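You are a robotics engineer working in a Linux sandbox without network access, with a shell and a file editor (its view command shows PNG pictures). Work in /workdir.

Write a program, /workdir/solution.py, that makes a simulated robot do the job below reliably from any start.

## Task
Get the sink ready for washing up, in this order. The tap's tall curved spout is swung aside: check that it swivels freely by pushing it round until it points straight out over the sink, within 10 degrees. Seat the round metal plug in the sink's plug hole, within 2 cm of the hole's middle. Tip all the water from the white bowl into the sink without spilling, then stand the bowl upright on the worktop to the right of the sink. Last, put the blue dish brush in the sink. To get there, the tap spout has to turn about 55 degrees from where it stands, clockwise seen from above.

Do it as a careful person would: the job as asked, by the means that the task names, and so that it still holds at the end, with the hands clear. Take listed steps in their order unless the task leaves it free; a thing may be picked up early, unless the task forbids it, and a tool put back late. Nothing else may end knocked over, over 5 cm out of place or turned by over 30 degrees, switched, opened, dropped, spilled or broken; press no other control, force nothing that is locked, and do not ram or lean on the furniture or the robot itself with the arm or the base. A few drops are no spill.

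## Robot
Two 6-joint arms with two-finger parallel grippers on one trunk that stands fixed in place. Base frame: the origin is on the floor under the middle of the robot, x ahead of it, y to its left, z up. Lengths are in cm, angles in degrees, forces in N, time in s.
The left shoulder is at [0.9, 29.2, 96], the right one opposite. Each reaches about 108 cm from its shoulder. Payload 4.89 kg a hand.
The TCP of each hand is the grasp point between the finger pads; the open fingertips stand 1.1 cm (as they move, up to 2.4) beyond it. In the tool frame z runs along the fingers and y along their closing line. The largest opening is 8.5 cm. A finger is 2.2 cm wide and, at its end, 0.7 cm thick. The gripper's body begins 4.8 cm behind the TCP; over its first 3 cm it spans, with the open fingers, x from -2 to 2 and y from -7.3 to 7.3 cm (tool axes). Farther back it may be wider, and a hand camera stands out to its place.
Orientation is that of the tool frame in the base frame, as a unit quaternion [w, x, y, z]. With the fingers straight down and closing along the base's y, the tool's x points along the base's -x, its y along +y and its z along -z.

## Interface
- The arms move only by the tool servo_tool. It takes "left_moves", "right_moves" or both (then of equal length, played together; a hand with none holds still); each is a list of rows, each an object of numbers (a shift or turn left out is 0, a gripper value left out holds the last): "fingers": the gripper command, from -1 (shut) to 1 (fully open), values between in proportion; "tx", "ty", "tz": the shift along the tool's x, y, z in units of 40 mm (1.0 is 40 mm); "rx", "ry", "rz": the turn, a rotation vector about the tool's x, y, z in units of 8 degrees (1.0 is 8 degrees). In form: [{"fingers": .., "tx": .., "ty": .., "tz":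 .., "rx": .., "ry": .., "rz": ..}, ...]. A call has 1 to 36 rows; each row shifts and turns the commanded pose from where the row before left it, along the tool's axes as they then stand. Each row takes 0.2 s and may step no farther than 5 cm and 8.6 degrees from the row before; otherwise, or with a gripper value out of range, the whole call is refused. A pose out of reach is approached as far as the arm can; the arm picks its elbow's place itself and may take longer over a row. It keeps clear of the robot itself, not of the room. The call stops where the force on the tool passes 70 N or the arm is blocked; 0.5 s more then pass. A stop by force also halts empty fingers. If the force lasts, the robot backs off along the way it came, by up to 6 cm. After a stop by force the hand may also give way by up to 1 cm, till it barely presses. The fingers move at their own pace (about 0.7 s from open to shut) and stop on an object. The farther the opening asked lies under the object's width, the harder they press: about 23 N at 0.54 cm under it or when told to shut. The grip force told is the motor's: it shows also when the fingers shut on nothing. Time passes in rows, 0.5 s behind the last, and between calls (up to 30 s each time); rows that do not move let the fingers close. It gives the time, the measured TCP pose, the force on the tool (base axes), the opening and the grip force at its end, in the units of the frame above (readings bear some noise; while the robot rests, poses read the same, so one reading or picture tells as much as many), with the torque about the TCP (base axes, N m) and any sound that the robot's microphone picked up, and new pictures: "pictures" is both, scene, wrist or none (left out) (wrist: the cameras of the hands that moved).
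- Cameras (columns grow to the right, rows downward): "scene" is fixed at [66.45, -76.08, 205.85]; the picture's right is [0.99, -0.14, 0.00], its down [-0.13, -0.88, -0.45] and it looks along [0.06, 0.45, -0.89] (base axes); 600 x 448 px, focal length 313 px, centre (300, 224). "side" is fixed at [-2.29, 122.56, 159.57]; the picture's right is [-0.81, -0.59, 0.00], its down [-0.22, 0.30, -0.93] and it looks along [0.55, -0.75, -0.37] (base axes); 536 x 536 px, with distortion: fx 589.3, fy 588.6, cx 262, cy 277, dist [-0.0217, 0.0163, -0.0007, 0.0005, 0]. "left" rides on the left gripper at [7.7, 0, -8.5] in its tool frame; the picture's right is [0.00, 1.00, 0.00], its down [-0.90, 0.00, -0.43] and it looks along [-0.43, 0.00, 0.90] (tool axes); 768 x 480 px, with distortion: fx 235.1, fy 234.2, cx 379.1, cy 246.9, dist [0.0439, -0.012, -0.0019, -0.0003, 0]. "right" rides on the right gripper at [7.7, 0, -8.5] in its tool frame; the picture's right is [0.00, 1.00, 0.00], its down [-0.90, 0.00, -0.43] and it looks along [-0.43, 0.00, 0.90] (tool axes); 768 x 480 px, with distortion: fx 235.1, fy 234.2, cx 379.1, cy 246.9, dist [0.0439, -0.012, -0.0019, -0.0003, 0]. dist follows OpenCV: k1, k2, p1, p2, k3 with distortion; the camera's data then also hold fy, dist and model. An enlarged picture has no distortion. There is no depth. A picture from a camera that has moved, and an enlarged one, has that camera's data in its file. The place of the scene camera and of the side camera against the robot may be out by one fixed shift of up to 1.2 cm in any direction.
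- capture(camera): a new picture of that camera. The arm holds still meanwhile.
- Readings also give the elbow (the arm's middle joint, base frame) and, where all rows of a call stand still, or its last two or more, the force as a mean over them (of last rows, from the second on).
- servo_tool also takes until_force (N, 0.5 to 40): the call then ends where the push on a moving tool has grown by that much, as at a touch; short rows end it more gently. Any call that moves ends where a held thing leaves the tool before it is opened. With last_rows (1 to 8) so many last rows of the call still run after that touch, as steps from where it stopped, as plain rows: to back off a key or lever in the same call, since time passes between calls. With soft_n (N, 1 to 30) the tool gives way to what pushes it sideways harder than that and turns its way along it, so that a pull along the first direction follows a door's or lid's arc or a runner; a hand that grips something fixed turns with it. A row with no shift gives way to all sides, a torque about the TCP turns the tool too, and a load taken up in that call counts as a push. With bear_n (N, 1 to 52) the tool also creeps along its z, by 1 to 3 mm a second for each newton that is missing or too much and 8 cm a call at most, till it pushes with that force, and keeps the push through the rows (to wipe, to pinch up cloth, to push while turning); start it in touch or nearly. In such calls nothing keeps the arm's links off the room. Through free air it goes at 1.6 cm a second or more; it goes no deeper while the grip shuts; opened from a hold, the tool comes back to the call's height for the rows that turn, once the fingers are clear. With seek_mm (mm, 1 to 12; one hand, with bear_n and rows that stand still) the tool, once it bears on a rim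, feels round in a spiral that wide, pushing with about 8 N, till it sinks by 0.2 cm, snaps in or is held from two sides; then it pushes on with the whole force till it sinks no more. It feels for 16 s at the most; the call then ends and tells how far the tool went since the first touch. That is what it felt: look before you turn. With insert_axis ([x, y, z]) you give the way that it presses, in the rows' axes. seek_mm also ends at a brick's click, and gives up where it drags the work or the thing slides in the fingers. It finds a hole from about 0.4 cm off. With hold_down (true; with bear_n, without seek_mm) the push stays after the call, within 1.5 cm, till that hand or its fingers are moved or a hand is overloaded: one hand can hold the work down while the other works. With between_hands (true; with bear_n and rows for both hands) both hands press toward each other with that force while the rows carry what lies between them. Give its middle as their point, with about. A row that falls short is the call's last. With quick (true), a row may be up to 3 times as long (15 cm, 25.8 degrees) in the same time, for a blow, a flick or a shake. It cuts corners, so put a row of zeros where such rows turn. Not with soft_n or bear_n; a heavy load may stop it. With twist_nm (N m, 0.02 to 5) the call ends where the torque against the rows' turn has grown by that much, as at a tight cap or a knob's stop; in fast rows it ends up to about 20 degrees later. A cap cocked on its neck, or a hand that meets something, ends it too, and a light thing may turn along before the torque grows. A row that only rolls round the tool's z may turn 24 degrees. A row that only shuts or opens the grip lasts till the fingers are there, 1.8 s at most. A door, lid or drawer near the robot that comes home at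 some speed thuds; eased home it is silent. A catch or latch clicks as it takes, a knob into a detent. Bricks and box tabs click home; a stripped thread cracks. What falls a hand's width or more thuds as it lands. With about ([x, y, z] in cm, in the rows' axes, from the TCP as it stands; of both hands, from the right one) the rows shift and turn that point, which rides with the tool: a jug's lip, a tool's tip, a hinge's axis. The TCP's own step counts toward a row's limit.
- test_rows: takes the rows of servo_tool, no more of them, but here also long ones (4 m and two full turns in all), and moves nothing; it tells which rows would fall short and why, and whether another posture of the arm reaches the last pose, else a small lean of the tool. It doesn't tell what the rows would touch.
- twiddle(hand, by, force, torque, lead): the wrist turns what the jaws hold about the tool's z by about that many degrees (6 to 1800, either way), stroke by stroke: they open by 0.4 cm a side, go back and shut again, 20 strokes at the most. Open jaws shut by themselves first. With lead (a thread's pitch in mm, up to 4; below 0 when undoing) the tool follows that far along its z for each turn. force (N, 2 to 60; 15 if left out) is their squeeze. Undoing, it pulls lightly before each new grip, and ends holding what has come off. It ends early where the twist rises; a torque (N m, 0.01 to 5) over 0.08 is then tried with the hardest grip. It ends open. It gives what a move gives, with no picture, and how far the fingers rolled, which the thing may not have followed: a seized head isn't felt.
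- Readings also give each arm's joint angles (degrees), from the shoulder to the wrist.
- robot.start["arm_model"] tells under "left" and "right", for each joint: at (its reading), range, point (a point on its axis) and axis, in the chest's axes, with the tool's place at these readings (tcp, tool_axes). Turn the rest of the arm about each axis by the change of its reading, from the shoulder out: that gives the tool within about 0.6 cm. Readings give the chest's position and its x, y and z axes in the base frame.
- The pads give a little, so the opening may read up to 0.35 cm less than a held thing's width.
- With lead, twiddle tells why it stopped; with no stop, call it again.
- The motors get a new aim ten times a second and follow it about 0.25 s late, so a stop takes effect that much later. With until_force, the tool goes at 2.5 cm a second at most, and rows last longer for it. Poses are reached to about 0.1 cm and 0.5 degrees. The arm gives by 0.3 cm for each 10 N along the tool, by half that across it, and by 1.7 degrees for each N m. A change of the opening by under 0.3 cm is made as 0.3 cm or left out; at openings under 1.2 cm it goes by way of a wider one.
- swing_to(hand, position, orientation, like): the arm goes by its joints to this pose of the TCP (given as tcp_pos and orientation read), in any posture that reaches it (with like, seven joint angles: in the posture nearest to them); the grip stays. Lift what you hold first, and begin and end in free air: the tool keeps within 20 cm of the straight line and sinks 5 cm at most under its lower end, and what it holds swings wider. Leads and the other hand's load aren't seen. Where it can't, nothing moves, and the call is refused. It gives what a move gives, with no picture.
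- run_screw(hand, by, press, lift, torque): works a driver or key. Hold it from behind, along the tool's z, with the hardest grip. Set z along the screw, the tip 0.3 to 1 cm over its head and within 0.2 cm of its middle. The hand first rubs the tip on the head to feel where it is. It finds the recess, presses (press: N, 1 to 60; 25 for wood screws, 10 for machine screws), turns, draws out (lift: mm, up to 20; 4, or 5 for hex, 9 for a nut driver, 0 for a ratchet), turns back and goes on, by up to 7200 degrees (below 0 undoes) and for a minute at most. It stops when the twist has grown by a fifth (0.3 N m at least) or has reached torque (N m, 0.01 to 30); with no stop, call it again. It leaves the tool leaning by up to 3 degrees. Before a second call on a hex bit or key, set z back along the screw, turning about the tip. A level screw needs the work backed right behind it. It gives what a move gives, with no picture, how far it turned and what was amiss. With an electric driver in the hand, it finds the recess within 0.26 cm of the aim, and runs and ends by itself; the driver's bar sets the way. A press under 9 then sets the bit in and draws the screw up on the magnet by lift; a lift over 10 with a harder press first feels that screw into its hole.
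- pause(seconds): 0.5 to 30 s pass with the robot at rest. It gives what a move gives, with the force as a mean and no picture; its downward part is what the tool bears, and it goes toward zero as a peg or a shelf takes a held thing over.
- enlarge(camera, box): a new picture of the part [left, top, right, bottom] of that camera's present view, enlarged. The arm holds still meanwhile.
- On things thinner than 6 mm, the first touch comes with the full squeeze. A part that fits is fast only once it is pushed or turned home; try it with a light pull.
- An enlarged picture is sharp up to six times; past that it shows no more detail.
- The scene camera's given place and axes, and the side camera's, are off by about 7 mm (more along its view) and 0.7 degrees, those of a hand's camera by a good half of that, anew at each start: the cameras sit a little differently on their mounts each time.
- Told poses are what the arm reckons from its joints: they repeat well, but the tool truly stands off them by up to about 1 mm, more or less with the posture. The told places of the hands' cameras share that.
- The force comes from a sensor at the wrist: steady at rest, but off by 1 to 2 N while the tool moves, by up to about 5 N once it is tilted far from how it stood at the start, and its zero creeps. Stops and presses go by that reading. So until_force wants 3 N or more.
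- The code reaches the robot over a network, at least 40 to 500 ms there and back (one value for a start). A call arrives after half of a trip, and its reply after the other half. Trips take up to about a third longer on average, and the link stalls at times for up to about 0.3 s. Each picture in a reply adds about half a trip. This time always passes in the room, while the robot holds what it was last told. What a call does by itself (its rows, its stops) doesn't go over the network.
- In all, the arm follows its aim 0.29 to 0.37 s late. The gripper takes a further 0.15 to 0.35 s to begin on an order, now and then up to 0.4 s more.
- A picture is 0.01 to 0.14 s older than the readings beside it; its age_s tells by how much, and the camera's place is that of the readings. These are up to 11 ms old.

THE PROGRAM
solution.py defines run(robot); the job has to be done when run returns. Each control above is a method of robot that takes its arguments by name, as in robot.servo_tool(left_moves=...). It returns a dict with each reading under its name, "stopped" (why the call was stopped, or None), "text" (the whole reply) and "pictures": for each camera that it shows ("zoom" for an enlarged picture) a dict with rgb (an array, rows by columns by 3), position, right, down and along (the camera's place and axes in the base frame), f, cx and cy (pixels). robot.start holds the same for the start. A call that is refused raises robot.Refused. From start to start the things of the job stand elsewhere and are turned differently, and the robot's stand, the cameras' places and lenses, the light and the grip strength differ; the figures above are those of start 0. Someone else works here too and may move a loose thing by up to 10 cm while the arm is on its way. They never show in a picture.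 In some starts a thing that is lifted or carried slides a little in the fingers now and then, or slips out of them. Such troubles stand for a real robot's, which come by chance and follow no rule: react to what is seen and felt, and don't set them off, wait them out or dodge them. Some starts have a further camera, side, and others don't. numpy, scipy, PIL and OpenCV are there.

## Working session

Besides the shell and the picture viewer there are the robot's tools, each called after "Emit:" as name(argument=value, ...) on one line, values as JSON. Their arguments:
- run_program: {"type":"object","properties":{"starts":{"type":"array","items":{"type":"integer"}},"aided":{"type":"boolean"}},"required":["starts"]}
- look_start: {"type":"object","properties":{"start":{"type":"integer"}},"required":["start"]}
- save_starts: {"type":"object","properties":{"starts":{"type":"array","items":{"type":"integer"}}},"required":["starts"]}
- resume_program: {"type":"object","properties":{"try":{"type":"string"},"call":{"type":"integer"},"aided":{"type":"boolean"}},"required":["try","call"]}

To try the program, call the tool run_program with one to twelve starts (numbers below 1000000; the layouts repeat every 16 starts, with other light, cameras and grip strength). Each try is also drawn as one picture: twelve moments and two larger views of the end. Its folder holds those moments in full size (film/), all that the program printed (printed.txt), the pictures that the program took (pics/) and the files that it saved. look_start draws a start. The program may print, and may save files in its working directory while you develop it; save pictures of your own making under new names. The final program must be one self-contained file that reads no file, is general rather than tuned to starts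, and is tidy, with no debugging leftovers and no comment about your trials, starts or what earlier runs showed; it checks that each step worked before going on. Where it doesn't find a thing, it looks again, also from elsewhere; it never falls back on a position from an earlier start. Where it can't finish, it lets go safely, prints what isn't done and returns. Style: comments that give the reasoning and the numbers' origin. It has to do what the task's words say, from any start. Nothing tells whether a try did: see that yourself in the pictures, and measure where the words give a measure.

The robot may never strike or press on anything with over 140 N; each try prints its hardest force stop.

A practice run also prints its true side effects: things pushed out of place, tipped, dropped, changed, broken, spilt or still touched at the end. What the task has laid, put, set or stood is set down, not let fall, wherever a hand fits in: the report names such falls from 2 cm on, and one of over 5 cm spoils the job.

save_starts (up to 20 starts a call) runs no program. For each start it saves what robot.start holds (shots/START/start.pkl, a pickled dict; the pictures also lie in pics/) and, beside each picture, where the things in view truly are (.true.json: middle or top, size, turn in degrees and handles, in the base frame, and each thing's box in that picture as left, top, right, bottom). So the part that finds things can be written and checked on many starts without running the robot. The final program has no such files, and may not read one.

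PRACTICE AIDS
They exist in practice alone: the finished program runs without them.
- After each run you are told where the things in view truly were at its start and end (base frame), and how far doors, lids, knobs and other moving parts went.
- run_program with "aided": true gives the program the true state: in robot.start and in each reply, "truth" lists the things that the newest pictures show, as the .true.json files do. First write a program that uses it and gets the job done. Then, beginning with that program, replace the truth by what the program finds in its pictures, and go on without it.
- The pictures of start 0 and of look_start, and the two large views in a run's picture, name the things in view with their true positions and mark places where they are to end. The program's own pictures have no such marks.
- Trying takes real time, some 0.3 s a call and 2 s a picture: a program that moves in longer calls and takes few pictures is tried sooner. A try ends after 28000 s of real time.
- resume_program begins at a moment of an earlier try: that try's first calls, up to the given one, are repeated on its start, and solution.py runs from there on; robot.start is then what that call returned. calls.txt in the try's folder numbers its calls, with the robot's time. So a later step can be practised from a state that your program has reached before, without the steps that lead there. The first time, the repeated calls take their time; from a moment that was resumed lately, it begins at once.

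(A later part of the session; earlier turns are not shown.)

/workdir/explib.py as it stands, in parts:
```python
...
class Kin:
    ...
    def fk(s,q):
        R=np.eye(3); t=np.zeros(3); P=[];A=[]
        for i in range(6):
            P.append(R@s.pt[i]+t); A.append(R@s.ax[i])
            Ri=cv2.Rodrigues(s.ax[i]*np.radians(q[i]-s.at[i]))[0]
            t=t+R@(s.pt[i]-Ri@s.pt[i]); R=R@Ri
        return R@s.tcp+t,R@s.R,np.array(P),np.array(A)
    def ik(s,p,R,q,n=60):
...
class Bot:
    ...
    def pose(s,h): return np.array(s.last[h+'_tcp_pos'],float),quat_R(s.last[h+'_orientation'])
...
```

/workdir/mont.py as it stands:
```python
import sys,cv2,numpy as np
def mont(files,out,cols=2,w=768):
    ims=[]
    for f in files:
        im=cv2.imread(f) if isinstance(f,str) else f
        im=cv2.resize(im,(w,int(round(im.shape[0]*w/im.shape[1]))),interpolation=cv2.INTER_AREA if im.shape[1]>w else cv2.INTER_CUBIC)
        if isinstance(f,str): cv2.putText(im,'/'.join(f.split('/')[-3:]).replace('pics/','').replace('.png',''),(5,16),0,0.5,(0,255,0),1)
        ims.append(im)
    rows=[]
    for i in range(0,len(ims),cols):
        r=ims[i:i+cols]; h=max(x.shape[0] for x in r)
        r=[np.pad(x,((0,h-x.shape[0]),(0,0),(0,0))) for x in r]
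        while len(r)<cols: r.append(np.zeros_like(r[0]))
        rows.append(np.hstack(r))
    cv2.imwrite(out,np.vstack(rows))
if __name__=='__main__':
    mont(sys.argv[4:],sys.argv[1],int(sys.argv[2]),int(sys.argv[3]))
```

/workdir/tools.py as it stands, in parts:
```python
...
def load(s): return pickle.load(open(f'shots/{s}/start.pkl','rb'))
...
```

Emit:
run_program(starts=[1], aided=true)

```text
start 1: the program ran to its end; ended at 108 s after 84 calls; force stops 0; side effects: none; picture: runs/005_start1/film.png
truly, at the start (base frame, cm): tap spout middle [103.3, 13.6, 118.2], turned to 55.0 degrees (shut 0.0, open 60.0); plug middle [73.9, -17.5, 92.3], turned -50.0 degrees; kitchen sink plug hole top [87.3, 20.0, 74.0], turned -90.0 degrees; washing-up bowl middle [89.4, 63.9, 95.2], turned 111.0 degrees; sink bowl middle [84.5, 20.0, 75.2], turned -90.0 degrees; right worktop top [83.8, -47.3, 91.0], turned -90.0 degrees; dish brush middle [69.5, -30.2, 93.0], turned -4.0 degrees; sink bowl inside top [84.3, 20.0, 74.0], turned -90.0 degrees
truly, at the end (base frame, cm): tap spout middle [103.3, 13.6, 118.2], turned to 55.0 degrees (shut 0.0, open 60.0); plug middle [73.9, -17.5, 92.3], turned -50.0 degrees; kitchen sink plug hole top [87.3, 20.0, 74.0], turned -90.0 degrees; washing-up bowl middle [88.0, 62.6, 95.2], turned 105.0 degrees; sink bowl middle [84.5, 20.0, 75.2], turned -90.0 degrees; right worktop top [83.8, -47.3, 91.0], turned -90.0 degrees; dish brush middle [69.5, -30.2, 93.0], turned -4.0 degrees; sink bowl inside top [84.3, 20.0, 74.0], turned -90.0 degrees; bread roll middle [99.0, 93.9, 93.9]
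truly, parts that move: tap spout turns from 0 (shut) to 60 (open) degrees: 55 at the start, 55 to 55 on the way, 55 at the end
n': array([ 0.07  ,  0.2928, -0.9536]), 'along': array([-0.2218, -0.9275, -0.3011]), 'f': 1453.7, 'cx': 375.1, 'cy': -48.1, 'age_s': 0.056, 'rgb': (536, 536, 3)}
t=82.8 left [80.43 60.66 96.09] err [-0.13 -0.06  0.48] [ 0.3 -2.  -0.2] F=[-3.0, -0.8, -0.6] T=[0.02, -0.02, -0.01] gap=1.67 gf=28.1 q=[-26.4, 29.9, 0.0, 96.7, 163.0, 83.0, 80.9] stop=None
t=85.7 left [80.29 60.67 95.99]  F=[0.2, -0.8, 1.4] T=[0.05, 0.18, 0.04] gap=4.48 gf=0.1 q=[-26.4, 29.9, 0.0, 97.2, 163.8, 83.0, 80.7] stop=None
===== 28 42
   TRUTH {'centre': [88.1, 62.7, 95.2], 'yaw': 105.0, 'tilt': 0, 'foot_top_z': [91.0, 99.5]}
t=91.5 left [79.58 60.44 96.21] err [0.02 0.03 0.01] [-0.2 -0.2 -0.2] F=[-0.5, -1.4, 1.6] T=[0.07, 0.13, 0.06] gap=4.48 gf=0.0 q=[-26.9, 29.4, 0.0, 101.2, 172.1, 81.7, 81.0] stop=None
t=93.1 left [79.6  60.46 96.31]  F=[0.3, -0.9, 5.0] T=[0.08, 0.42, 0.06] gap=1.81 gf=28.3 q=[-26.9, 29.2, 0.0, 101.0, 171.3, 81.9, 80.9] stop=None
   TRUTH {'centre': [88.0, 62.7, 95.4], 'yaw': 105.0, 'tilt': 2, 'foot_top_z': [90.8, 100.1]}
t=95.5 left [79.52 60.41 97.48] err [-0.04 -0.   -0.22] [0.  0.2 0.3] F=[-0.6, -1.3, -10.6] T=[-0.17, 1.04, 0.04] gap=1.81 gf=28.6 q=[-26.7, 28.1, 0.0, 100.7, 170.0, 82.5, 81.4] stop=None
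   TRUTH {'centre': [87.9, 62.7, 96.5], 'yaw': 105.0, 'tilt': 2, 'foot_top_z': [91.9, 101.2]}
t=98.2 left [79.53 60.4  99.32] err [-0.03 -0.01  0.12] [ 0.1 -0.4 -0.3] F=[-0.3, -1.6, -10.3] T=[-0.14, 1.12, 0.06] gap=1.81 gf=28.3 q=[-26.9, 26.6, 0.0, 100.1, 168.4, 81.8, 81.0] stop=None
   TRUTH {'centre': [87.9, 62.6, 98.4], 'yaw': 105.0, 'tilt': 2, 'foot_top_z': [93.7, 103.1]}
t=100.1 left [ 79.57  60.43 100.73] err [0.01 0.02 0.03] [ 0.1 -0.1  0.2] F=[-0.2, -1.2, -11.1] T=[-0.13, 1.02, 0.06] gap=1.81 gf=28.7 q=[-26.7, 25.5, 0.0, 99.1, 166.2, 82.4, 81.4] stop=None
   TRUTH {'centre': [87.9, 62.7, 99.7], 'yaw': 105.0, 'tilt': 2, 'foot_top_z': [95.1, 104.3]}
zoom [127, 293, 327, 493] {'position': array([ 97.57, 119.98, 132.92]), 'right': array([-0.9726,  0.2326,  0.    ]), 'down': array([ 0.07  ,  0.2928, -0.9536]), 'along': array([-0.2218, -0.9275, -0.3011]), 'f': 1453.7, 'cx': 361.9, 'cy': -42.8, 'age_s': 0.078, 'rgb': (536, 536, 3)}
t=104.3 left [79.47 60.38 96.39] err [-0.09 -0.03  0.19] [-0.2 -0.1 -0.4] F=[-1.4, -1.5, -6.9] T=[-0.15, 1.0, 0.03] gap=1.81 gf=28.2 q=[-26.9, 29.0, 0.0, 101.4, 171.8, 81.7, 81.0] stop=None
t=106.8 left [79.57 60.41 96.24]  F=[-1.0, -1.3, 1.6] T=[0.08, 0.09, 0.05] gap=4.48 gf=0.0 q=[-26.9, 29.3, 0.0, 101.3, 172.0, 81.7, 81.0] stop=None
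```

```bash
cd /workdir; D=$(ls -d runs/* | tail -1); grep -v ^zoom $D/printed.txt | sed 's/ q=\[[^]]*\]//'; python3 mont.py my/a.png 3 536 $D/pics/*zoom.png
```

```text
t=3.2 right [ 34.95 -59.93 124.94] err [-0.05  0.07 -0.06] [ 0.2 -0.1  0. ] F=[0.3, 0.4, 0.4] T=[-0.03, 0.04, -0.01] gap=8.53 gf=0.0 stop=None
===== 15 28
   TRUTH {'centre': [89.4, 63.9, 95.2], 'yaw': 111.0, 'tilt': 0, 'foot_top_z': [91.0, 99.5]}
t=9.5 left [80.33 61.32 98.  ] err [ 0.05 -0.13 -0.05] [-0.  -0.2 -0.3] F=[0.0, -0.6, 1.0] T=[0.05, 0.09, 0.02] gap=4.51 gf=0.0 stop=None
t=11.8 left [80.3  61.42 97.79]  F=[-1.5, 1.4, 0.6] T=[-0.04, 0.82, 0.17] gap=1.57 gf=32.0 stop=None
   TRUTH {'centre': [89.7, 63.5, 95.3], 'yaw': 108.0, 'tilt': 1, 'foot_top_z': [90.9, 99.8]}
t=14.0 left [80.25 61.36 99.81] err [-0.03 -0.09  0.26] [ 0.3 -0.9 -0. ] F=[0.1, -0.6, -9.5] T=[-0.13, 1.01, 0.02] gap=1.84 gf=33.7 stop=None
   TRUTH {'centre': [89.2, 63.3, 95.8], 'yaw': 108.0, 'tilt': 7, 'foot_top_z': [90.2, 101.4]}
t=15.8 left [ 80.28  61.47 100.99] err [ 0.    0.02 -0.06] [-0.1 -0.3 -0.1] F=[0.4, -0.8, -9.0] T=[-0.03, 1.01, 0.1] gap=2.0 gf=33.5 stop=None
   TRUTH {'centre': [88.9, 63.3, 96.1], 'yaw': 108.0, 'tilt': 13, 'foot_top_z': [89.8, 102.5]}
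t=19.1 left [80.19 61.48 98.3 ] err [-0.09  0.03  0.25] [ 0.2 -1.5 -0.1] F=[-1.4, -1.2, -3.0] T=[0.08, 0.39, 0.04] gap=1.84 gf=29.5 stop=None
t=21.6 left [80.11 61.5  98.24]  F=[-0.2, -1.2, 0.9] T=[0.11, 0.07, 0.06] gap=4.51 gf=0.0 stop=None
===== 22 30
   TRUTH {'centre': [89.4, 63.5, 95.2], 'yaw': 107.0, 'tilt': 0, 'foot_top_z': [91.0, 99.5]}
t=26.4 left [80.65 61.13 97.14] err [ 0.07 -0.01  0.07] [ 0.3 -0.  -0.2] F=[-0.1, -0.8, 1.2] T=[0.07, 0.11, 0.02] gap=4.51 gf=0.0 stop=None
t=28.6 left [80.61 61.24 97.06]  F=[-1.1, 1.0, 0.8] T=[-0.19, 0.17, 0.29] gap=1.35 gf=31.7 stop=None
   TRUTH {'centre': [89.6, 63.4, 95.3], 'yaw': 106.0, 'tilt': 0, 'foot_top_z': [91.0, 99.6]}
t=30.9 left [80.58 61.12 98.49] err [ 0.   -0.02 -0.08] [ 0.3  0.4 -0.2] F=[-0.4, -1.2, -7.0] T=[-0.07, 0.82, 0.04] gap=1.59 gf=29.7 stop=None
   TRUTH {'centre': [89.3, 63.1, 95.7], 'yaw': 105.0, 'tilt': 6, 'foot_top_z': [90.3, 101.2]}
t=32.8 left [ 80.62  61.11 100.01] err [ 0.04 -0.03 -0.06] [-0.1 -0.1 -0.2] F=[-0.2, -1.2, -10.4] T=[-0.13, 1.14, 0.06] gap=1.76 gf=28.2 stop=None
   TRUTH {'centre': [89.0, 63.0, 96.6], 'yaw': 105.0, 'tilt': 11, 'foot_top_z': [90.6, 102.7]}
t=35.6 left [ 80.53  61.16 101.7 ] err [-0.05  0.02  0.13] [ 0.2 -0.3  0.3] F=[-0.4, -0.9, -10.2] T=[-0.16, 1.09, 0.01] gap=1.76 gf=28.3 stop=None
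   TRUTH {'centre': [88.9, 63.1, 98.4], 'yaw': 105.0, 'tilt': 10, 'foot_top_z': [92.3, 104.4]}
t=39.8 left [80.54 61.19 97.58] err [-0.04  0.05  0.51] [ 0.7 -2.2 -0. ] F=[-4.1, -1.3, -0.8] T=[0.1, -0.02, 0.1] gap=1.57 gf=30.0 stop=None
t=42.4 left [80.5  61.14 97.63]  F=[-0.1, -1.1, 1.2] T=[0.1, 0.11, 0.05] gap=4.48 gf=0.1 stop=None
===== 28 32
   TRUTH {'centre': [89.1, 63.2, 95.2], 'yaw': 105.0, 'tilt': 0, 'foot_top_z': [91.0, 99.5]}
t=48.0 left [80.65 60.97 96.3 ] err [0.03 0.04 0.04] [ 0.2 -0.3  0. ] F=[-0.2, -1.3, 1.1] T=[0.13, 0.06, 0.06] gap=4.48 gf=0.0 stop=None
t=50.3 left [80.68 61.01 96.28]  F=[0.6, -0.5, 2.1] T=[0.0, 0.23, 0.09] gap=1.49 gf=30.8 stop=None
   TRUTH {'centre': [89.1, 63.1, 95.2], 'yaw': 105.0, 'tilt': 0, 'foot_top_z': [91.0, 99.5]}
t=52.0 left [80.69 60.94 97.35] err [ 0.07  0.01 -0.41] [-0.2  1.   0.1] F=[1.2, -0.2, -7.5] T=[-0.15, 0.7, 0.02] gap=1.67 gf=28.4 stop=None
   TRUTH {'centre': [88.9, 63.0, 95.6], 'yaw': 105.0, 'tilt': 5, 'foot_top_z': [90.6, 100.6]}
t=54.4 left [80.48 60.87 99.53] err [-0.14 -0.06  0.27] [ 0.2 -0.6 -0. ] F=[-0.5, -1.6, -9.8] T=[-0.09, 1.04, 0.07] gap=1.81 gf=28.1 stop=None
   TRUTH {'centre': [88.6, 62.9, 97.3], 'yaw': 105.0, 'tilt': 7, 'foot_top_z': [91.8, 102.8]}
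t=57.1 left [ 80.59  60.98 100.82] err [-0.03  0.05  0.06] [ 0.3 -0.5 -0.1] F=[0.1, -0.5, -10.7] T=[-0.23, 1.09, 0.01] gap=1.81 gf=27.9 stop=None
   TRUTH {'centre': [88.7, 63.0, 98.5], 'yaw': 105.0, 'tilt': 7, 'foot_top_z': [93.0, 104.0]}
t=61.2 left [80.56 60.83 96.84] err [-0.06 -0.1   0.58] [ 0.5 -1.8  0. ] F=[-3.5, -1.9, 0.4] T=[0.16, 0.06, 0.03] gap=1.65 gf=29.8 stop=None
t=65.3 left [80.48 60.82 96.79]  F=[-0.2, -1.3, 1.6] T=[0.1, 0.14, 0.06] gap=4.43 gf=0.1 stop=None
===== 33 35
   TRUTH {'centre': [88.7, 62.9, 95.2], 'yaw': 105.0, 'tilt': 0, 'foot_top_z': [91.0, 99.5]}
t=70.1 left [80.56 60.81 95.57] err [-0.    0.09 -0.04] [-0.1  0.1 -0.1] F=[-0.4, -1.5, 1.4] T=[0.12, 0.09, 0.08] gap=4.43 gf=0.1 stop=None
t=72.1 left [80.6  60.84 95.6 ]  F=[2.8, 0.2, 3.1] T=[-0.07, 0.4, -0.03] gap=1.43 gf=30.2 stop=None
   TRUTH {'centre': [88.5, 62.9, 95.4], 'yaw': 105.0, 'tilt': 2, 'foot_top_z': [90.8, 100.0]}
t=74.0 left [80.55 60.73 96.73] err [-0.01  0.01 -0.38] [-0.   0.9  0. ] F=[0.5, -1.0, -10.1] T=[-0.09, 0.85, 0.02] gap=1.67 gf=28.5 stop=None
   TRUTH {'centre': [88.4, 62.8, 95.5], 'yaw': 105.0, 'tilt': 4, 'foot_top_z': [90.6, 100.5]}
t=76.1 left [80.46 60.65 98.86] err [-0.1  -0.07  0.25] [ 0.2 -1.   0. ] F=[-0.5, -1.1, -10.3] T=[-0.16, 0.99, 0.03] gap=1.67 gf=28.5 stop=None
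   TRUTH {'centre': [88.3, 62.7, 97.9], 'yaw': 105.0, 'tilt': 2, 'foot_top_z': [93.4, 102.5]}
t=78.7 left [ 80.63  60.76 100.25] err [0.07 0.04 0.14] [ 0.1 -0.5 -0.1] F=[-0.3, -1.4, -10.2] T=[-0.11, 1.0, 0.07] gap=1.67 gf=29.0 stop=None
   TRUTH {'centre': [88.4, 62.8, 99.2], 'yaw': 105.0, 'tilt': 2, 'foot_top_z': [94.5, 103.9]}
t=82.8 left [80.43 60.66 96.09] err [-0.13 -0.06  0.48] [ 0.3 -2.  -0.2] F=[-3.0, -0.8, -0.6] T=[0.02, -0.02, -0.01] gap=1.67 gf=28.1 stop=None
t=85.7 left [80.29 60.67 95.99]  F=[0.2, -0.8, 1.4] T=[0.05, 0.18, 0.04] gap=4.48 gf=0.1 stop=None
===== 28 42
   TRUTH {'centre': [88.1, 62.7, 95.2], 'yaw': 105.0, 'tilt': 0, 'foot_top_z': [91.0, 99.5]}
t=91.5 left [79.58 60.44 96.21] err [0.02 0.03 0.01] [-0.2 -0.2 -0.2] F=[-0.5, -1.4, 1.6] T=[0.07, 0.13, 0.06] gap=4.48 gf=0.0 stop=None
t=93.1 left [79.6  60.46 96.31]  F=[0.3, -0.9, 5.0] T=[0.08, 0.42, 0.06] gap=1.81 gf=28.3 stop=None
   TRUTH {'centre': [88.0, 62.7, 95.4], 'yaw': 105.0, 'tilt': 2, 'foot_top_z': [90.8, 100.1]}
t=95.5 left [79.52 60.41 97.48] err [-0.04 -0.   -0.22] [0.  0.2 0.3] F=[-0.6, -1.3, -10.6] T=[-0.17, 1.04, 0.04] gap=1.81 gf=28.6 stop=None
   TRUTH {'centre': [87.9, 62.7, 96.5], 'yaw': 105.0, 'tilt': 2, 'foot_top_z': [91.9, 101.2]}
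t=98.2 left [79.53 60.4  99.32] err [-0.03 -0.01  0.12] [ 0.1 -0.4 -0.3] F=[-0.3, -1.6, -10.3] T=[-0.14, 1.12, 0.06] gap=1.81 gf=28.3 stop=None
   TRUTH {'centre': [87.9, 62.6, 98.4], 'yaw': 105.0, 'tilt': 2, 'foot_top_z': [93.7, 103.1]}
t=100.1 left [ 79.57  60.43 100.73] err [0.01 0.02 0.03] [ 0.1 -0.1  0.2] F=[-0.2, -1.2, -11.1] T=[-0.13, 1.02, 0.06] gap=1.81 gf=28.7 stop=None
   TRUTH {'centre': [87.9, 62.7, 99.7], 'yaw': 105.0, 'tilt': 2, 'foot_top_z': [95.1, 104.3]}
t=104.3 left [79.47 60.38 96.39] err [-0.09 -0.03  0.19] [-0.2 -0.1 -0.4] F=[-1.4, -1.5, -6.9] T=[-0.15, 1.0, 0.03] gap=1.81 gf=28.2 stop=None
t=106.8 left [79.57 60.41 96.24]  F=[-1.0, -1.3, 1.6] T=[0.08, 0.09, 0.05] gap=4.48 gf=0.0 stop=None
```

View /workdir/my/a.png

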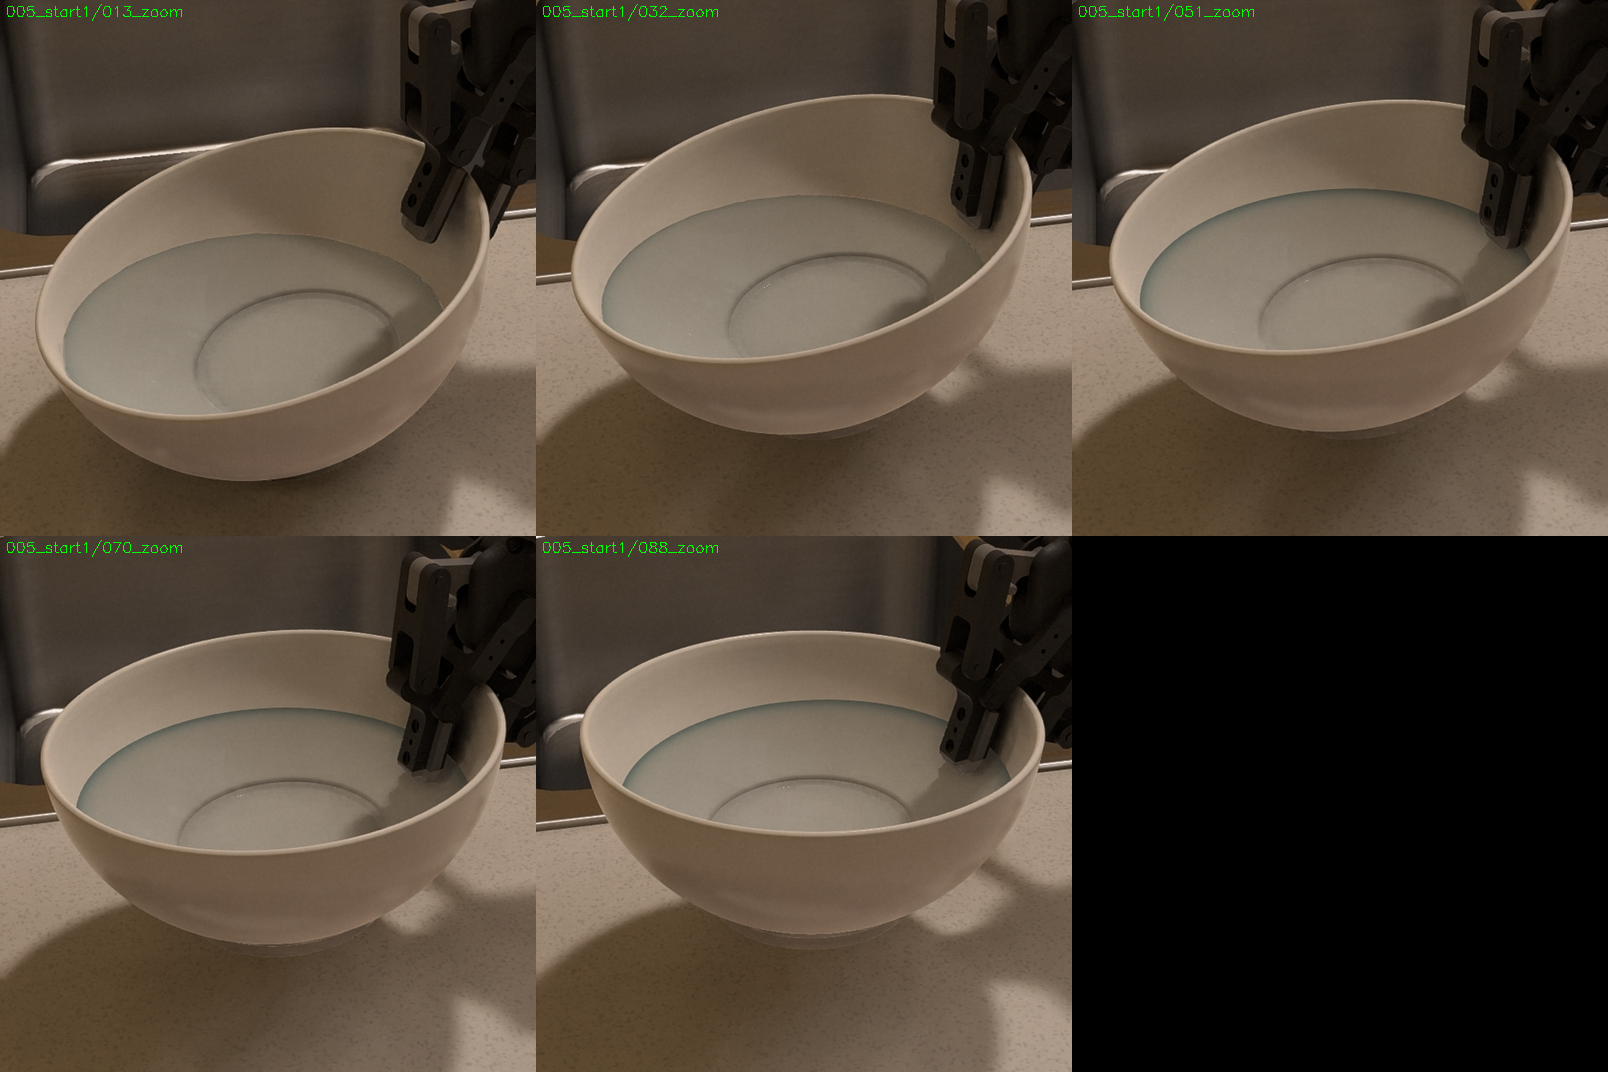

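```bash
mkdir -p /workdir/src; cd /workdir/src; cat > a_head.py <<'E'
"""Gets the sink ready for washing up: spout, plug, bowl of water, dish brush.

Lengths are in cm, angles in degrees, forces in N. Places are in the base frame, unless they
are called (u, v, w): those are measured from the point of the worktop's plane that lies over
the plug hole, u toward the wall, v to the left and w up.

The sizes of the things below were measured in enlarged, rectified pictures of them. Where the
things stand is found anew in the pictures, right before each is touched.
"""
import itertools
from collections import namedtuple

import cv2
import numpy as np
from scipy import ndimage
from scipy.optimize import least_squares
from scipy.spatial.transform import Rotation

X, Y, Z = np.eye(3)

# The worktop and the sink, as (u, v, w).
USUAL_TOP = 91.0             # standard worktop height: only the seed of the fit to the sink
FRONT_U, WALL_U = -33.4, 26.2
FLANGE_U, FLANGE_V = 24.75, 26.4     # half sizes of the sink's steel flange
BASIN_U, BASIN_V = (-20.3, 14.3), 21.8
BASIN_CORNER, BASIN_DEPTH = 6.0, 17.0
DRAIN_RING = (2.0, 3.0)      # radii of the black seal in the plug hole

# The tap: a riser, a half circle and a short piece that hangs down, all of one tube.
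TAP_U = 20.5
SPOUT_REACH, SPOUT_BEND_W, SPOUT_TIP_W, SPOUT_TUBE = 19.0, 25.2, 20.7, 1.1

# The loose things.
PLUG_R, PLUG_EDGE_H = 3.4, 0.35
KNOB_R, KNOB_H = 0.95, 2.15          # the knob's head: its radius and the height of its middle
BOWL_R, BOWL_H, BOWL_FOOT_R = 9.9, 8.5, 4.55
BRUSH_LENGTH = 25.0
BOTTLE_R, BOTTLE_H = 2.9, 20.5

FULL_GAP = 8.5


class Trouble(Exception):
    """A step can't be done."""


# --------------------------------------------------------------------------------------------
# Geometry
# --------------------------------------------------------------------------------------------

Pose = namedtuple("Pose", "p R")


def unit(v):
    return v / np.maximum(np.linalg.norm(v, axis=-1, keepdims=True), 1e-9)


def turn(axis, degrees):
    return Rotation.from_rotvec(unit(np.asarray(axis, float)) * np.radians(degrees)).as_matrix()


def heading(degrees):
    """The level unit vector (or vectors) at this angle from the base's x."""
    a = np.radians(degrees)
    return np.stack([np.cos(a), np.sin(a), np.zeros_like(a)], -1)


def bearing(v):
    return float(np.degrees(np.arctan2(v[1], v[0])))


def wrap(degrees):
    return (degrees + 180.0) % 360.0 - 180.0


def level_distance(a, b):
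    return float(np.hypot(a[0] - b[0], a[1] - b[1]))


def compose(a, b):
    return Pose(a.p + a.R @ b.p, a.R @ b.R)


def invert(a):
    return Pose(-a.R.T @ a.p, a.R.T)


def shifted(pose, by):
    return Pose(pose.p + by, pose.R)


def backed(pose, by):
    """The tool drawn back along its fingers."""
    return shifted(pose, -by * pose.R[:, 2])


def upright(place, yaw):
    return Pose(np.asarray(place, float), turn(Z, yaw))


def tool_axes(yaw, lean=0.0, toward=0.0):
    """Fingers down with the camera looking along `yaw`, then their tips swung by `lean` toward
    the heading `toward`."""
    return turn(np.cross(heading(toward), Z), lean) @ turn(Z, yaw) @ np.diag([-1.0, 1.0, -1.0])


def tip_reach(gap):
    """How far the fingertips stand beyond the TCP: 2.4 shut, 1.1 open, on the links' arc."""
    return 2.4 - 1.3 * (gap / FULL_GAP) ** 2.5


def leg(a, b, anchor=np.zeros(3), step=3.0, swing=6.0, long_way=False, eased=False):
    """Poses from a to b (both included) on which the tool's point `anchor` goes straight.

    Eased, the speed rises and falls as a half sine; `step` and `swing` are then its peak."""
    spin = Rotation.from_matrix(b.R @ a.R.T).as_rotvec()
    angle = np.linalg.norm(spin)
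    if long_way:
        spin, angle = spin * (1 - 2 * np.pi / angle), 2 * np.pi - angle
    start, end = a.p + a.R @ anchor, b.p + b.R @ anchor
    way = np.linalg.norm(end - start) + angle * np.linalg.norm(anchor)
    count = max(way / step, np.degrees(angle) / swing) * (np.pi / 2 if eased else 1.0)
    s = np.linspace(0, 1, max(1, int(np.ceil(count))) + 1)
    if eased:
        s = (1 - np.cos(np.pi * s)) / 2
    R = Rotation.from_rotvec(s[:, None] * spin).as_matrix() @ a.R
    return Pose(start + s[:, None] * (end - start) - R @ anchor, R)


def joined(legs):
    return Pose(np.concatenate([l.p for l in legs]), np.concatenate([l.R for l in legs]))


def through(poses, **how):
    """The straight legs through these poses, as one path."""
    return joined([leg(a, b, **how) for a, b in zip(poses, poses[1:])])


E
cat > b_model.py <<'E'
# --------------------------------------------------------------------------------------------
# The arm and the room as solids. The controller keeps clear of the robot only, so every path
# is tried on these first.
# --------------------------------------------------------------------------------------------

def balls_between(a, b, count):
    return [a + (b - a) * s for s in np.linspace(0, 1, count)]


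def hand_balls(gap):
    """Rows of x, y, z, radius in the tool frame; the first four are the fingers."""
    half, tip = gap / 2, tip_reach(gap)
    fingers = [(0, s * (half + out), tip - back, 1.1)
               for s in (-1, 1) for out, back in ((0.1, 1.0), (0.5, 3.0))]
    links = [(0, s * min(half + 2.3, 5.3), tip - 5.5, 2.0) for s in (-1, 1)]
    knuckles = [(0, s * 4.8, -8.0, 2.4) for s in (-1, 1)]
    body = [(0, 0, z, 4.2) for z in (-9.0, -12.5, -16.0, -19.5, -23.0, -26.2)]
    camera = [(8.3, 0, -9.8, 3.3), (5.0, 0, -11.5, 2.2)]
    return np.array(fingers + links + knuckles + body + camera, float)


class Arm:
    """One arm in the posture it starts in (elbow up), solved in closed form."""

    def __init__(self, start, hand):
        model = start["arm_model"][hand]
        axes = np.array(start["chest axes"]).T
        point = np.array(model["point"]) @ axes.T + start["chest position"]
        tcp = axes @ model["tcp"] + start["chest position"]
        self.side = 1 if hand == "right" else -1
        self.base = point[0]
        across = unit(point[1] - point[0])
        offset = (point - self.base) @ across
        in_plane = point - offset[:, None] * across
        self.upper_offset, self.fore_offset, self.wrist_offset = offset[[1, 3, 5]]
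        self.upper = np.linalg.norm(in_plane[3] - in_plane[1])
        self.fore = np.linalg.norm(in_plane[4] - in_plane[3])
        along = axes @ np.array(model["tool_axes"][2])
        self.tool = (tcp - point[5]) @ along
        self.wrist = np.linalg.norm(tcp - self.tool * along - point[5])

    def outward(self, place):
        """The heading of the arm's plane when its wrist is over this place."""
        d = place - self.base
        return bearing(d) - self.side * np.degrees(
            np.arcsin(min(1.0, self.wrist_offset / np.hypot(d[0], d[1]))))

    def links(self, path):
        """Balls that cover the links at each pose, their radii, and what the joints have left
        before a limit, in cm or the like."""
        z_tool, x_tool = path.R[:, :, 2], path.R[:, :, 0]
        hub = path.p - self.tool * z_tool
        d = hub - self.base
        radius = np.hypot(d[:, 0], d[:, 1])
        plane = np.arctan2(d[:, 1], d[:, 0]) - self.side * np.arcsin(
            np.minimum(1.0, self.wrist_offset / radius))
        out = heading(np.degrees(plane))
        across = self.side * np.cross(Z, out)
        normal = self.side * np.cross(z_tool, across)
        link = unit(normal)
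        wrist2 = hub - self.wrist * link
        wrist1 = wrist2 - (self.wrist_offset - self.fore_offset) * across
        ahead, above = np.sum((wrist1 - self.base) * out, 1), wrist1[:, 2] - self.base[2]
        span = np.hypot(ahead, above)
        rise = np.arctan2(above, ahead) + np.arccos(np.clip(
            (self.upper ** 2 + span ** 2 - self.fore ** 2) / (2 * self.upper * span), -1, 1))
        bend = self.base + self.upper * (np.cos(rise)[:, None] * out + np.sin(rise)[:, None] * Z)
        elbow = bend + self.fore_offset * across
        roll = np.degrees(np.unwrap(np.arctan2(
            np.sum(np.cross(x_tool, link) * z_tool, 1), -np.sum(link * x_tool, 1))))
        # Radii: the links' and housings' own, as the fixed cameras show them, rounded up.
        parts = [(balls_between(self.base + self.upper_offset * across,
                                bend + self.upper_offset * across, 6)[2:], 5.5),
                 (balls_between(elbow + 2 * across, elbow + 14 * across, 3), 6.2),
                 (balls_between(elbow, wrist1, 10), 4.4),
                 (balls_between(wrist1 - 2 * across, wrist2, 4), 4.3),
                 (balls_between(wrist2 - link, hub, 4), 4.3)]
        centres = np.stack([c for balls, _ in parts for c in balls], 1)
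        radii = np.array([r for balls, r in parts for _ in balls])
        left = np.min([
            2.0 * (self.upper + self.fore - span),       # a straight elbow
            span - 22.0, radius - 22.0,                  # folded, or over its own base
            20.0 * (np.linalg.norm(normal, axis=1) - 0.3),   # the wrist's singularity
            (175.0 - np.abs(roll)) / 5.0], 0)            # the last joint's range
        return centres, radii, left


Solid = namedtuple("Solid", "a b radius height")     # stands on the line a-b, grown by radius


def solid_distance(solid, points):
    a, ab = solid.a[:2], solid.b[:2] - solid.a[:2]
    d = points[..., :2] - a
    s = np.clip(d @ ab / max(ab @ ab, 1e-9), 0, 1)
    aside = np.linalg.norm(d - s[..., None] * ab, axis=-1) - solid.radius
    over = points[..., 2] - solid.a[2] - solid.height
    return np.where((aside > 0) & (over > 0), np.hypot(aside, over), np.maximum(aside, over))


class Kitchen:
    """The sink's frame, the spout's angle and the loose things as they were last seen."""

    def __init__(self, frame):
        self.frame = frame
        self.yaw = bearing(frame.R[:, 0])
        self.top = frame.p[2]
        self.spout = []          # the angles at which the spout may stand; 0 is straight out
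        self.solids = {}

    def at(self, u, v, w=0.0):
        return self.frame.p + self.frame.R @ np.array([u, v, w], float)

    def local(self, points):
        return (points - self.frame.p) @ self.frame.R

    def spout_way(self, angle):
        return heading(self.yaw + 180.0 + angle)

    def spout_end(self, angle, w):
        return self.at(TAP_U, 0, w) + SPOUT_REACH * self.spout_way(angle)

    def inside_basin(self, points):
        """How far the points lie inside the basin's walls, seen from above."""
        q = self.local(points)
        du = np.abs(q[..., 0] - np.mean(BASIN_U)) - (np.ptp(BASIN_U) / 2 - BASIN_CORNER)
        dv = np.abs(q[..., 1]) - (BASIN_V - BASIN_CORNER)
        return BASIN_CORNER - (np.hypot(np.maximum(du, 0), np.maximum(dv, 0))
                               + np.minimum(np.maximum(du, dv), 0))

    def worktop_distance(self, points):
        q = self.local(points)
        before, w = FRONT_U - q[..., 0], q[..., 2]
        slab = np.where((before > 0) & (w > 0), np.hypot(before, w), np.maximum(before, w))
        inside = self.inside_basin(points)
        basin = np.minimum(np.hypot(inside, np.maximum(w, 0)), w + BASIN_DEPTH)
        return np.where(inside > 0, basin, slab)

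    def spout_distance(self, points, angle):
        d = points - self.at(TAP_U, 0)
        way = self.spout_way(angle)
        r, aside, w = d @ way, d @ np.cross(Z, way), d[..., 2]
        bend = SPOUT_REACH / 2
        arc = np.abs(np.hypot(r - bend, w - SPOUT_BEND_W) - bend)
        straight = np.minimum(np.abs(r), np.hypot(r - SPOUT_REACH, np.maximum(SPOUT_TIP_W - w, 0)))
        return np.hypot(np.where(w > SPOUT_BEND_W, arc, straight), aside) - SPOUT_TUBE

    def distance(self, points, ignore=()):
        """From the points to the wall, the tap and the loose things."""
        # The tap's body and its lever, which stands 7 cm to the right and 17 cm high.
        body = Solid(self.at(TAP_U, 0), self.at(TAP_U, -7.0), 3.0, 17.5)
        d = [WALL_U - self.local(points)[..., 0], solid_distance(body, points)]
        d += [solid_distance(s, points) for name, s in self.solids.items() if name not in ignore]
        if "spout" not in ignore:
            d += [self.spout_distance(points, angle) for angle in self.spout]
        return np.min(d, 0)

    def slack(self, arm, path, gap, load=None, ignore=(), landing=False):
        """The least room that the arm, the hand and its load have anywhere on the path.

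        `load` holds balls in the tool frame. With `landing`, the fingers and the load are meant
        to come down to the surface under them, so that doesn't count."""
        centres, radii, left = arm.links(path)
        hand = hand_balls(gap)
        low = np.arange(len(hand)) < 6
        if load is not None:
            hand, low = np.vstack([hand, load]), np.r_[low, np.ones(len(load), bool)]
        riding = path.p[:, None] + np.einsum("nij,mj->nmi", path.R, hand[:, :3])
        lifted = riding + (5.0 if landing else 0.0) * low[:, None] * Z
        forearm = slice(7, 18)
        own = (np.linalg.norm(riding[:, :, None] - centres[:, None, forearm], axis=-1)
               - hand[:, 3, None] - radii[forearm])
        return min(left.min(), own.min() + 2.0,
                   (self.worktop_distance(centres) - radii).min(),
                   (self.distance(centres, [n for n in ignore if n != "spout"]) - radii).min(),
                   (self.worktop_distance(lifted) - hand[:, 3]).min(),
                   (self.distance(riding, ignore) - hand[:, 3]).min())


def plug_balls():
    return np.array([(*(2.9 * heading(a))[:2], 0.5, 0.5) for a in range(0, 360, 45)])


def bowl_balls():
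    """Points on the bowl's rim, belly and foot, from the middle of its foot."""
    rings = ((BOWL_R, BOWL_H, 24), (8.6, 4.2, 16), (BOWL_FOOT_R, 0.0, 8))
    return np.array([(*(r * heading(360.0 * i / n))[:2], h, 0.1)
                     for r, h, n in rings for i in range(n)])


def brush_balls():
    """The brush from its middle on the ground, with its head toward +x."""
    handle = [(x, 0, 1.0 + 0.1 * (x + 11.5), 1.0) for x in np.linspace(-11.5, 7, 9)]
    return np.array(handle + [(10.0, 0, 2.5, 2.6)])


def carried(balls, hold):
    """A thing's balls in the tool frame; `hold` is the tool's pose in the thing's frame."""
    return np.c_[(balls[:, :3] - hold.p) @ hold.R, balls[:, 3]]


E
cat > /workdir/t_plan.py <<'E'
import sys,time
exec(open('/workdir/src/a_head.py').read()+open('/workdir/src/b_model.py').read())
from tools import *
import explib
np.set_printoptions(precision=1,suppress=True,linewidth=150)
d=load(0); L=Arm(d,'left'); Rr=Arm(d,'right')
print(vars(L),vars(Rr))
def one(p): return Pose(p.p[None],p.R[None])
for A,h in((L,'left'),(Rr,'right')):
  K=explib.Kin(d,h)
  for p,R in [((75,25*-A.side,115),tool_axes(30,20,10)),((60,0,100),tool_axes(-100,50,60))]:
    q,ok=K.ik(np.array(p,float),R,K.at); P=K.fk(q)[2]
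    c,r,left=A.links(one(Pose(np.array(p,float),R)))
    print(ok,q,P[2],c[0,7],P[3],c[0,16],left)
def bowl_hold(g,side,psi=32,al=37):
    gv=heading(g); a=np.radians(al); z=-np.cos(a)*Z-np.sin(a)*gv; x=side*np.cross(Z,gv); R=np.array([x,np.cross(z,x),z]).T
    return Pose((1.05+8.45*np.cos(np.radians(psi)))*gv+(8.8-8.45*np.sin(np.radians(psi)))*Z-0.5*z,R)
for sx,sy in [(87.3,25),(87.3,15),(92.3,20),(92.3,15),(92.3,25),(82.3,30)]:
    k=Kitchen(upright([sx,sy,91],0)); k.spout=[0]
    print('=== sink',sx,sy)
    # pour
    res=[];t=time.time()
    for side in (1,-1):
      hold=bowl_hold(180,side); load_=carried(bowl_balls(),hold)
      for dd in range(0,360,30):
        for u in (-11,-8,-5):
          for v in (-12,-6,0,6,12):
            for w in (4,0,-4):
              lip=k.at(u,v,w); dv=heading(dd)
              if min(k.inside_basin(lip),k.inside_basin(lip+5*dv))<8: continue
              ps=[]
              for th in range(0,106,15):
                R=turn(np.cross(Z,dv),th)@turn(Z,dd)
                ps.append(compose(Pose(lip-R@np.array([BOWL_R,0,BOWL_H]),R),hold))
              path=Pose(np.array([p.p for p in ps]),np.array([p.R for p in ps]))
              res.append((round(k.slack(L,path,1.7,load_),1),side,dd,u,v,w))
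    res.sort(reverse=True); print('pour',res[:8],len(res),time.time()-t)
    # plug
    for lean in (0,5,10,15,20,25,30):
        best=max((round(k.slack(L,leg(P,shifted(P,3*Z)),2,landing=True),1),yaw) for yaw in range(-60,61,15) for P in [Pose(k.at(0,0,-17+2.15)-1.4*tool_axes(yaw,lean,yaw)[:,2],tool_axes(yaw,lean,yaw))])
        print('plug',lean,best,end='; ')
    print()
    for A,h in((L,'left'),(Rr,'right')):
        res=[]
        for az in range(5,50,5):
          for lean in (50,65,78):
            R=tool_axes(az,lean,az)@turn(Z,-90)
            assert (R[:,0]@heading(az-90))>0.9,R
            ps=[Pose(k.spout_end(a,24)-R@np.array([-2.2,0,0.5]),R) for a in range(63,-1,-7)]
            path=Pose(np.array([p.p for p in ps]),np.array([p.R for p in ps]))
            res.append((round(k.slack(A,path,0,ignore=['spout']),1),az,lean))
        res.sort(reverse=True); print('push',h,res[:4])
E
cd /workdir; python3 t_plan.py
```

```text
{'side': -1, 'base': array([ 6., 42., 96.]), 'upper_offset': np.float64(13.800888756682307), 'fore_offset': np.float64(0.7016505762830177), 'wrist_offset': np.float64(13.38975574866551), 'upper': np.float64(42.49949765323071), 'fore': np.float64(39.197575571719355), 'tool': np.float64(24.20796099967377), 'wrist': np.float64(10.004643863720345)} {'side': 1, 'base': array([  6., -42.,  96.]), 'upper_offset': np.float64(13.804529346935372), 'fore_offset': np.float64(0.7006976699133464), 'wrist_offset': np.float64(13.394149480730539), 'upper': np.float64(42.503306029562474), 'fore': np.float64(39.19409476867936), 'tool': np.float64(24.201760000281617), 'wrist': np.float64(10.005386166892553)}
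True [  4.7  18.6  74.1 112.1  95.   33.8] [ 19.5  40.2 136.3] [ 19.5  40.2 136.3] [ 58.5  37.  134.4] [ 58.5  37.  134.4] [13.9]
True [ 41.8  36.2  72.1  94.6 138.6 -51.9] [ 24.3  24.7 130.3] [ 24.3  24.7 130.3] [ 52.   -0.1 117.9] [ 52.   -0.1 117.9] [7.2]
True [  2.1  17.6  75.6 113.   87.3 -27.5] [ 18.8 -40.9 136.5] [ 18.8 -40.9 136.5] [ 57.9 -39.5 134.3] [ 57.9 -39.5 134.3] [14.]
True [ 15.1  19.1 114.4 173.8  57.3 127.4] [ 19.3 -37.7 136.1] [ 19.3 -37.7 136.1] [ 46.7 -30.3 109.1] [ 46.7 -30.3 109.1] [9.5]
=== sink 87.3 25
pour [(np.float64(1.4), -1, 90, -8, 6, 4), (np.float64(0.6), -1, 90, -11, 6, 4), (np.float64(0.5), -1, 90, -5, 6, 4), (np.float64(-1.2), 1, 270, -8, 0, 4), (np.float64(-1.2), 1, 270, -11, 0, 4), (np.float64(-1.2), -1, 240, -8, -6, 4), (np.float64(-1.2), -1, 90, -8, 0, 4), (np.float64(-1.2), -1, 90, -11, 0, 4)] 696 0.9530012607574463
plug 0 (np.float64(-0.1), 60); plug 5 (np.float64(1.1), 15); plug 10 (np.float64(3.0), 0); plug 15 (np.float64(4.9), 45); plug 20 (np.float64(5.0), 60); plug 25 (np.float64(3.5), 60); plug 30 (np.float64(1.9), 60); 
push left [(np.float64(7.4), 5, 78), (np.float64(7.3), 5, 65), (np.float64(6.7), 10, 78), (np.float64(5.8), 10, 65)]
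push right [(np.float64(2.6), 35, 78), (np.float64(2.5), 30, 78), (np.float64(1.9), 25, 78), (np.float64(1.8), 40, 78)]
=== sink 87.3 15
pour [(np.float64(0.6), -1, 90, -11, 6, 4), (np.float64(0.0), 1, 240, -8, -6, 0), (np.float64(-0.3), 1, 240, -8, -6, 4), (np.float64(-0.7), 1, 240, -8, 0, 4), (np.float64(-0.7), 1, 240, -8, -6, -4), (np.float64(-1.7), -1, 90, -8, 6, 4), (np.float64(-1.7), -1, 90, -8, 6, 0), (np.float64(-1.7), -1, 90, -8, 6, -4)] 696 0.9253497123718262
plug 0 (np.float64(-0.1), 60); plug 5 (np.float64(1.1), 15); plug 10 (np.float64(3.0), 0); plug 15 (np.float64(4.9), 45); plug 20 (np.float64(5.5), 60); plug 25 (np.float64(4.1), 60); plug 30 (np.float64(2.6), 60); 
push left [(np.float64(-1.0), 5, 78), (np.float64(-1.8), 5, 65), (np.float64(-3.8), 10, 78), (np.float64(-4.2), 10, 65)]
push right [(np.float64(9.5), 20, 65), (np.float64(9.4), 25, 65), (np.float64(9.4), 20, 78), (np.float64(9.4), 15, 78)]
=== sink 92.3 20
pour [(np.float64(0.6), -1, 90, -11, 6, 4), (np.float64(-1.7), -1, 90, -8, 6, -4), (np.float64(-1.7), -1, 90, -11, 6, 0), (np.float64(-2.4), -1, 90, -8, 6, 0), (np.float64(-2.6), 1, 270, -11, 6, 4), (np.float64(-3.9), -1, 90, -8, 6, 4), (np.float64(-4.1), -1, 90, -11, 6, -4), (np.float64(-4.6), 1, 270, -8, 12, 4)] 696 0.9042253494262695
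plug 0 (np.float64(-0.1), 60); plug 5 (np.float64(1.1), 15); plug 10 (np.float64(3.0), 0); plug 15 (np.float64(4.9), 45); plug 20 (np.float64(5.2), 60); plug 25 (np.float64(3.7), 60); plug 30 (np.float64(2.2), 60); 
push left [(np.float64(-4.3), 5, 78), (np.float64(-5.2), 5, 65), (np.float64(-6.9), 10, 78), (np.float64(-7.5), 10, 65)]
push right [(np.float64(-0.4), 20, 78), (np.float64(-0.6), 25, 78), (np.float64(-1.3), 30, 78), (np.float64(-1.3), 15, 78)]
=== sink 92.3 15
pour [(np.float64(-3.3), -1, 90, -11, 6, 0), (np.float64(-4.1), -1, 90, -11, 6, -4), (np.float64(-4.6), 1, 270, -11, 12, 4), (np.float64(-4.8), -1, 90, -11, 6, 4), (np.float64(-6.2), 1, 270, -8, 12, 4), (np.float64(-6.5), 1, 270, -11, 6, 0), (np.float64(-7.0), 1, 90, -8, 6, -4), (np.float64(-7.0), 1, 90, -11, 6, 4)] 696 0.9778738021850586
plug 0 (np.float64(-0.1), 60); plug 5 (np.float64(1.1), 15); plug 10 (np.float64(3.0), 0); plug 15 (np.float64(4.9), 45); plug 20 (np.float64(5.4), 60); plug 25 (np.float64(4.0), 60); plug 30 (np.float64(2.5), 60); 
push left [(np.float64(-9.4), 5, 78), (np.float64(-10.1), 5, 65), (np.float64(-12.1), 10, 78), (np.float64(-12.5), 10, 65)]
push right [(np.float64(3.5), 20, 78), (np.float64(3.5), 15, 78), (np.float64(3.1), 25, 78), (np.float64(3.1), 10, 78)]
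=== sink 92.3 25
pour [(np.float64(1.4), -1, 90, -8, 6, 4), (np.float64(0.6), -1, 90, -11, 6, 4), (np.float64(-1.2), -1, 90, -11, 0, 4), (np.float64(-1.7), -1, 90, -5, 6, -4), (np.float64(-1.7), -1, 90, -8, 6, 0), (np.float64(-1.7), -1, 90, -8, 6, -4), (np.float64(-1.7), -1, 90, -11, 6, 0), (np.float64(-2.2), -1, 90, -5, 6, 0)] 696 1.0165600776672363
plug 0 (np.float64(-0.1), 60); plug 5 (np.float64(1.1), 15); plug 10 (np.float64(3.0), 0); plug 15 (np.float64(4.9), 45); plug 20 (np.float64(5.0), 60); plug 25 (np.float64(3.5), 60); plug 30 (np.float64(1.9), 60); 
push left [(np.float64(0.4), 5, 78), (np.float64(-0.7), 5, 65), (np.float64(-2.1), 10, 78), (np.float64(-2.9), 10, 65)]
push right [(np.float64(-5.3), 30, 78), (np.float64(-5.7), 25, 78), (np.float64(-6.1), 35, 78), (np.float64(-6.5), 20, 78)]
=== sink 82.3 30
pour [(np.float64(1.4), 1, 270, -8, -6, 4), (np.float64(1.4), -1, 90, -8, 6, 4), (np.float64(0.6), 1, 270, -11, -6, 4), (np.float64(0.6), -1, 90, -11, 6, 4), (np.float64(0.5), 1, 270, -5, -6, 4), (np.float64(0.5), -1, 90, -5, 6, 4), (np.float64(-1.2), 1, 270, -5, 0, 4), (np.float64(-1.2), 1, 270, -8, 0, 4)] 696 0.9227697849273682
plug 0 (np.float64(-0.1), 60); plug 5 (np.float64(1.1), 15); plug 10 (np.float64(3.0), 0); plug 15 (np.float64(4.9), 45); plug 20 (np.float64(4.8), 60); plug 25 (np.float64(3.3), 60); plug 30 (np.float64(1.6), 60); 
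push left [(np.float64(8.5), 20, 50), (np.float64(8.4), 10, 78), (np.float64(8.3), 15, 65), (np.float64(8.2), 15, 50)]
push right [(np.float64(3.6), 40, 78), (np.float64(3.6), 35, 78), (np.float64(3.2), 45, 78), (np.float64(3.1), 30, 78)]
```

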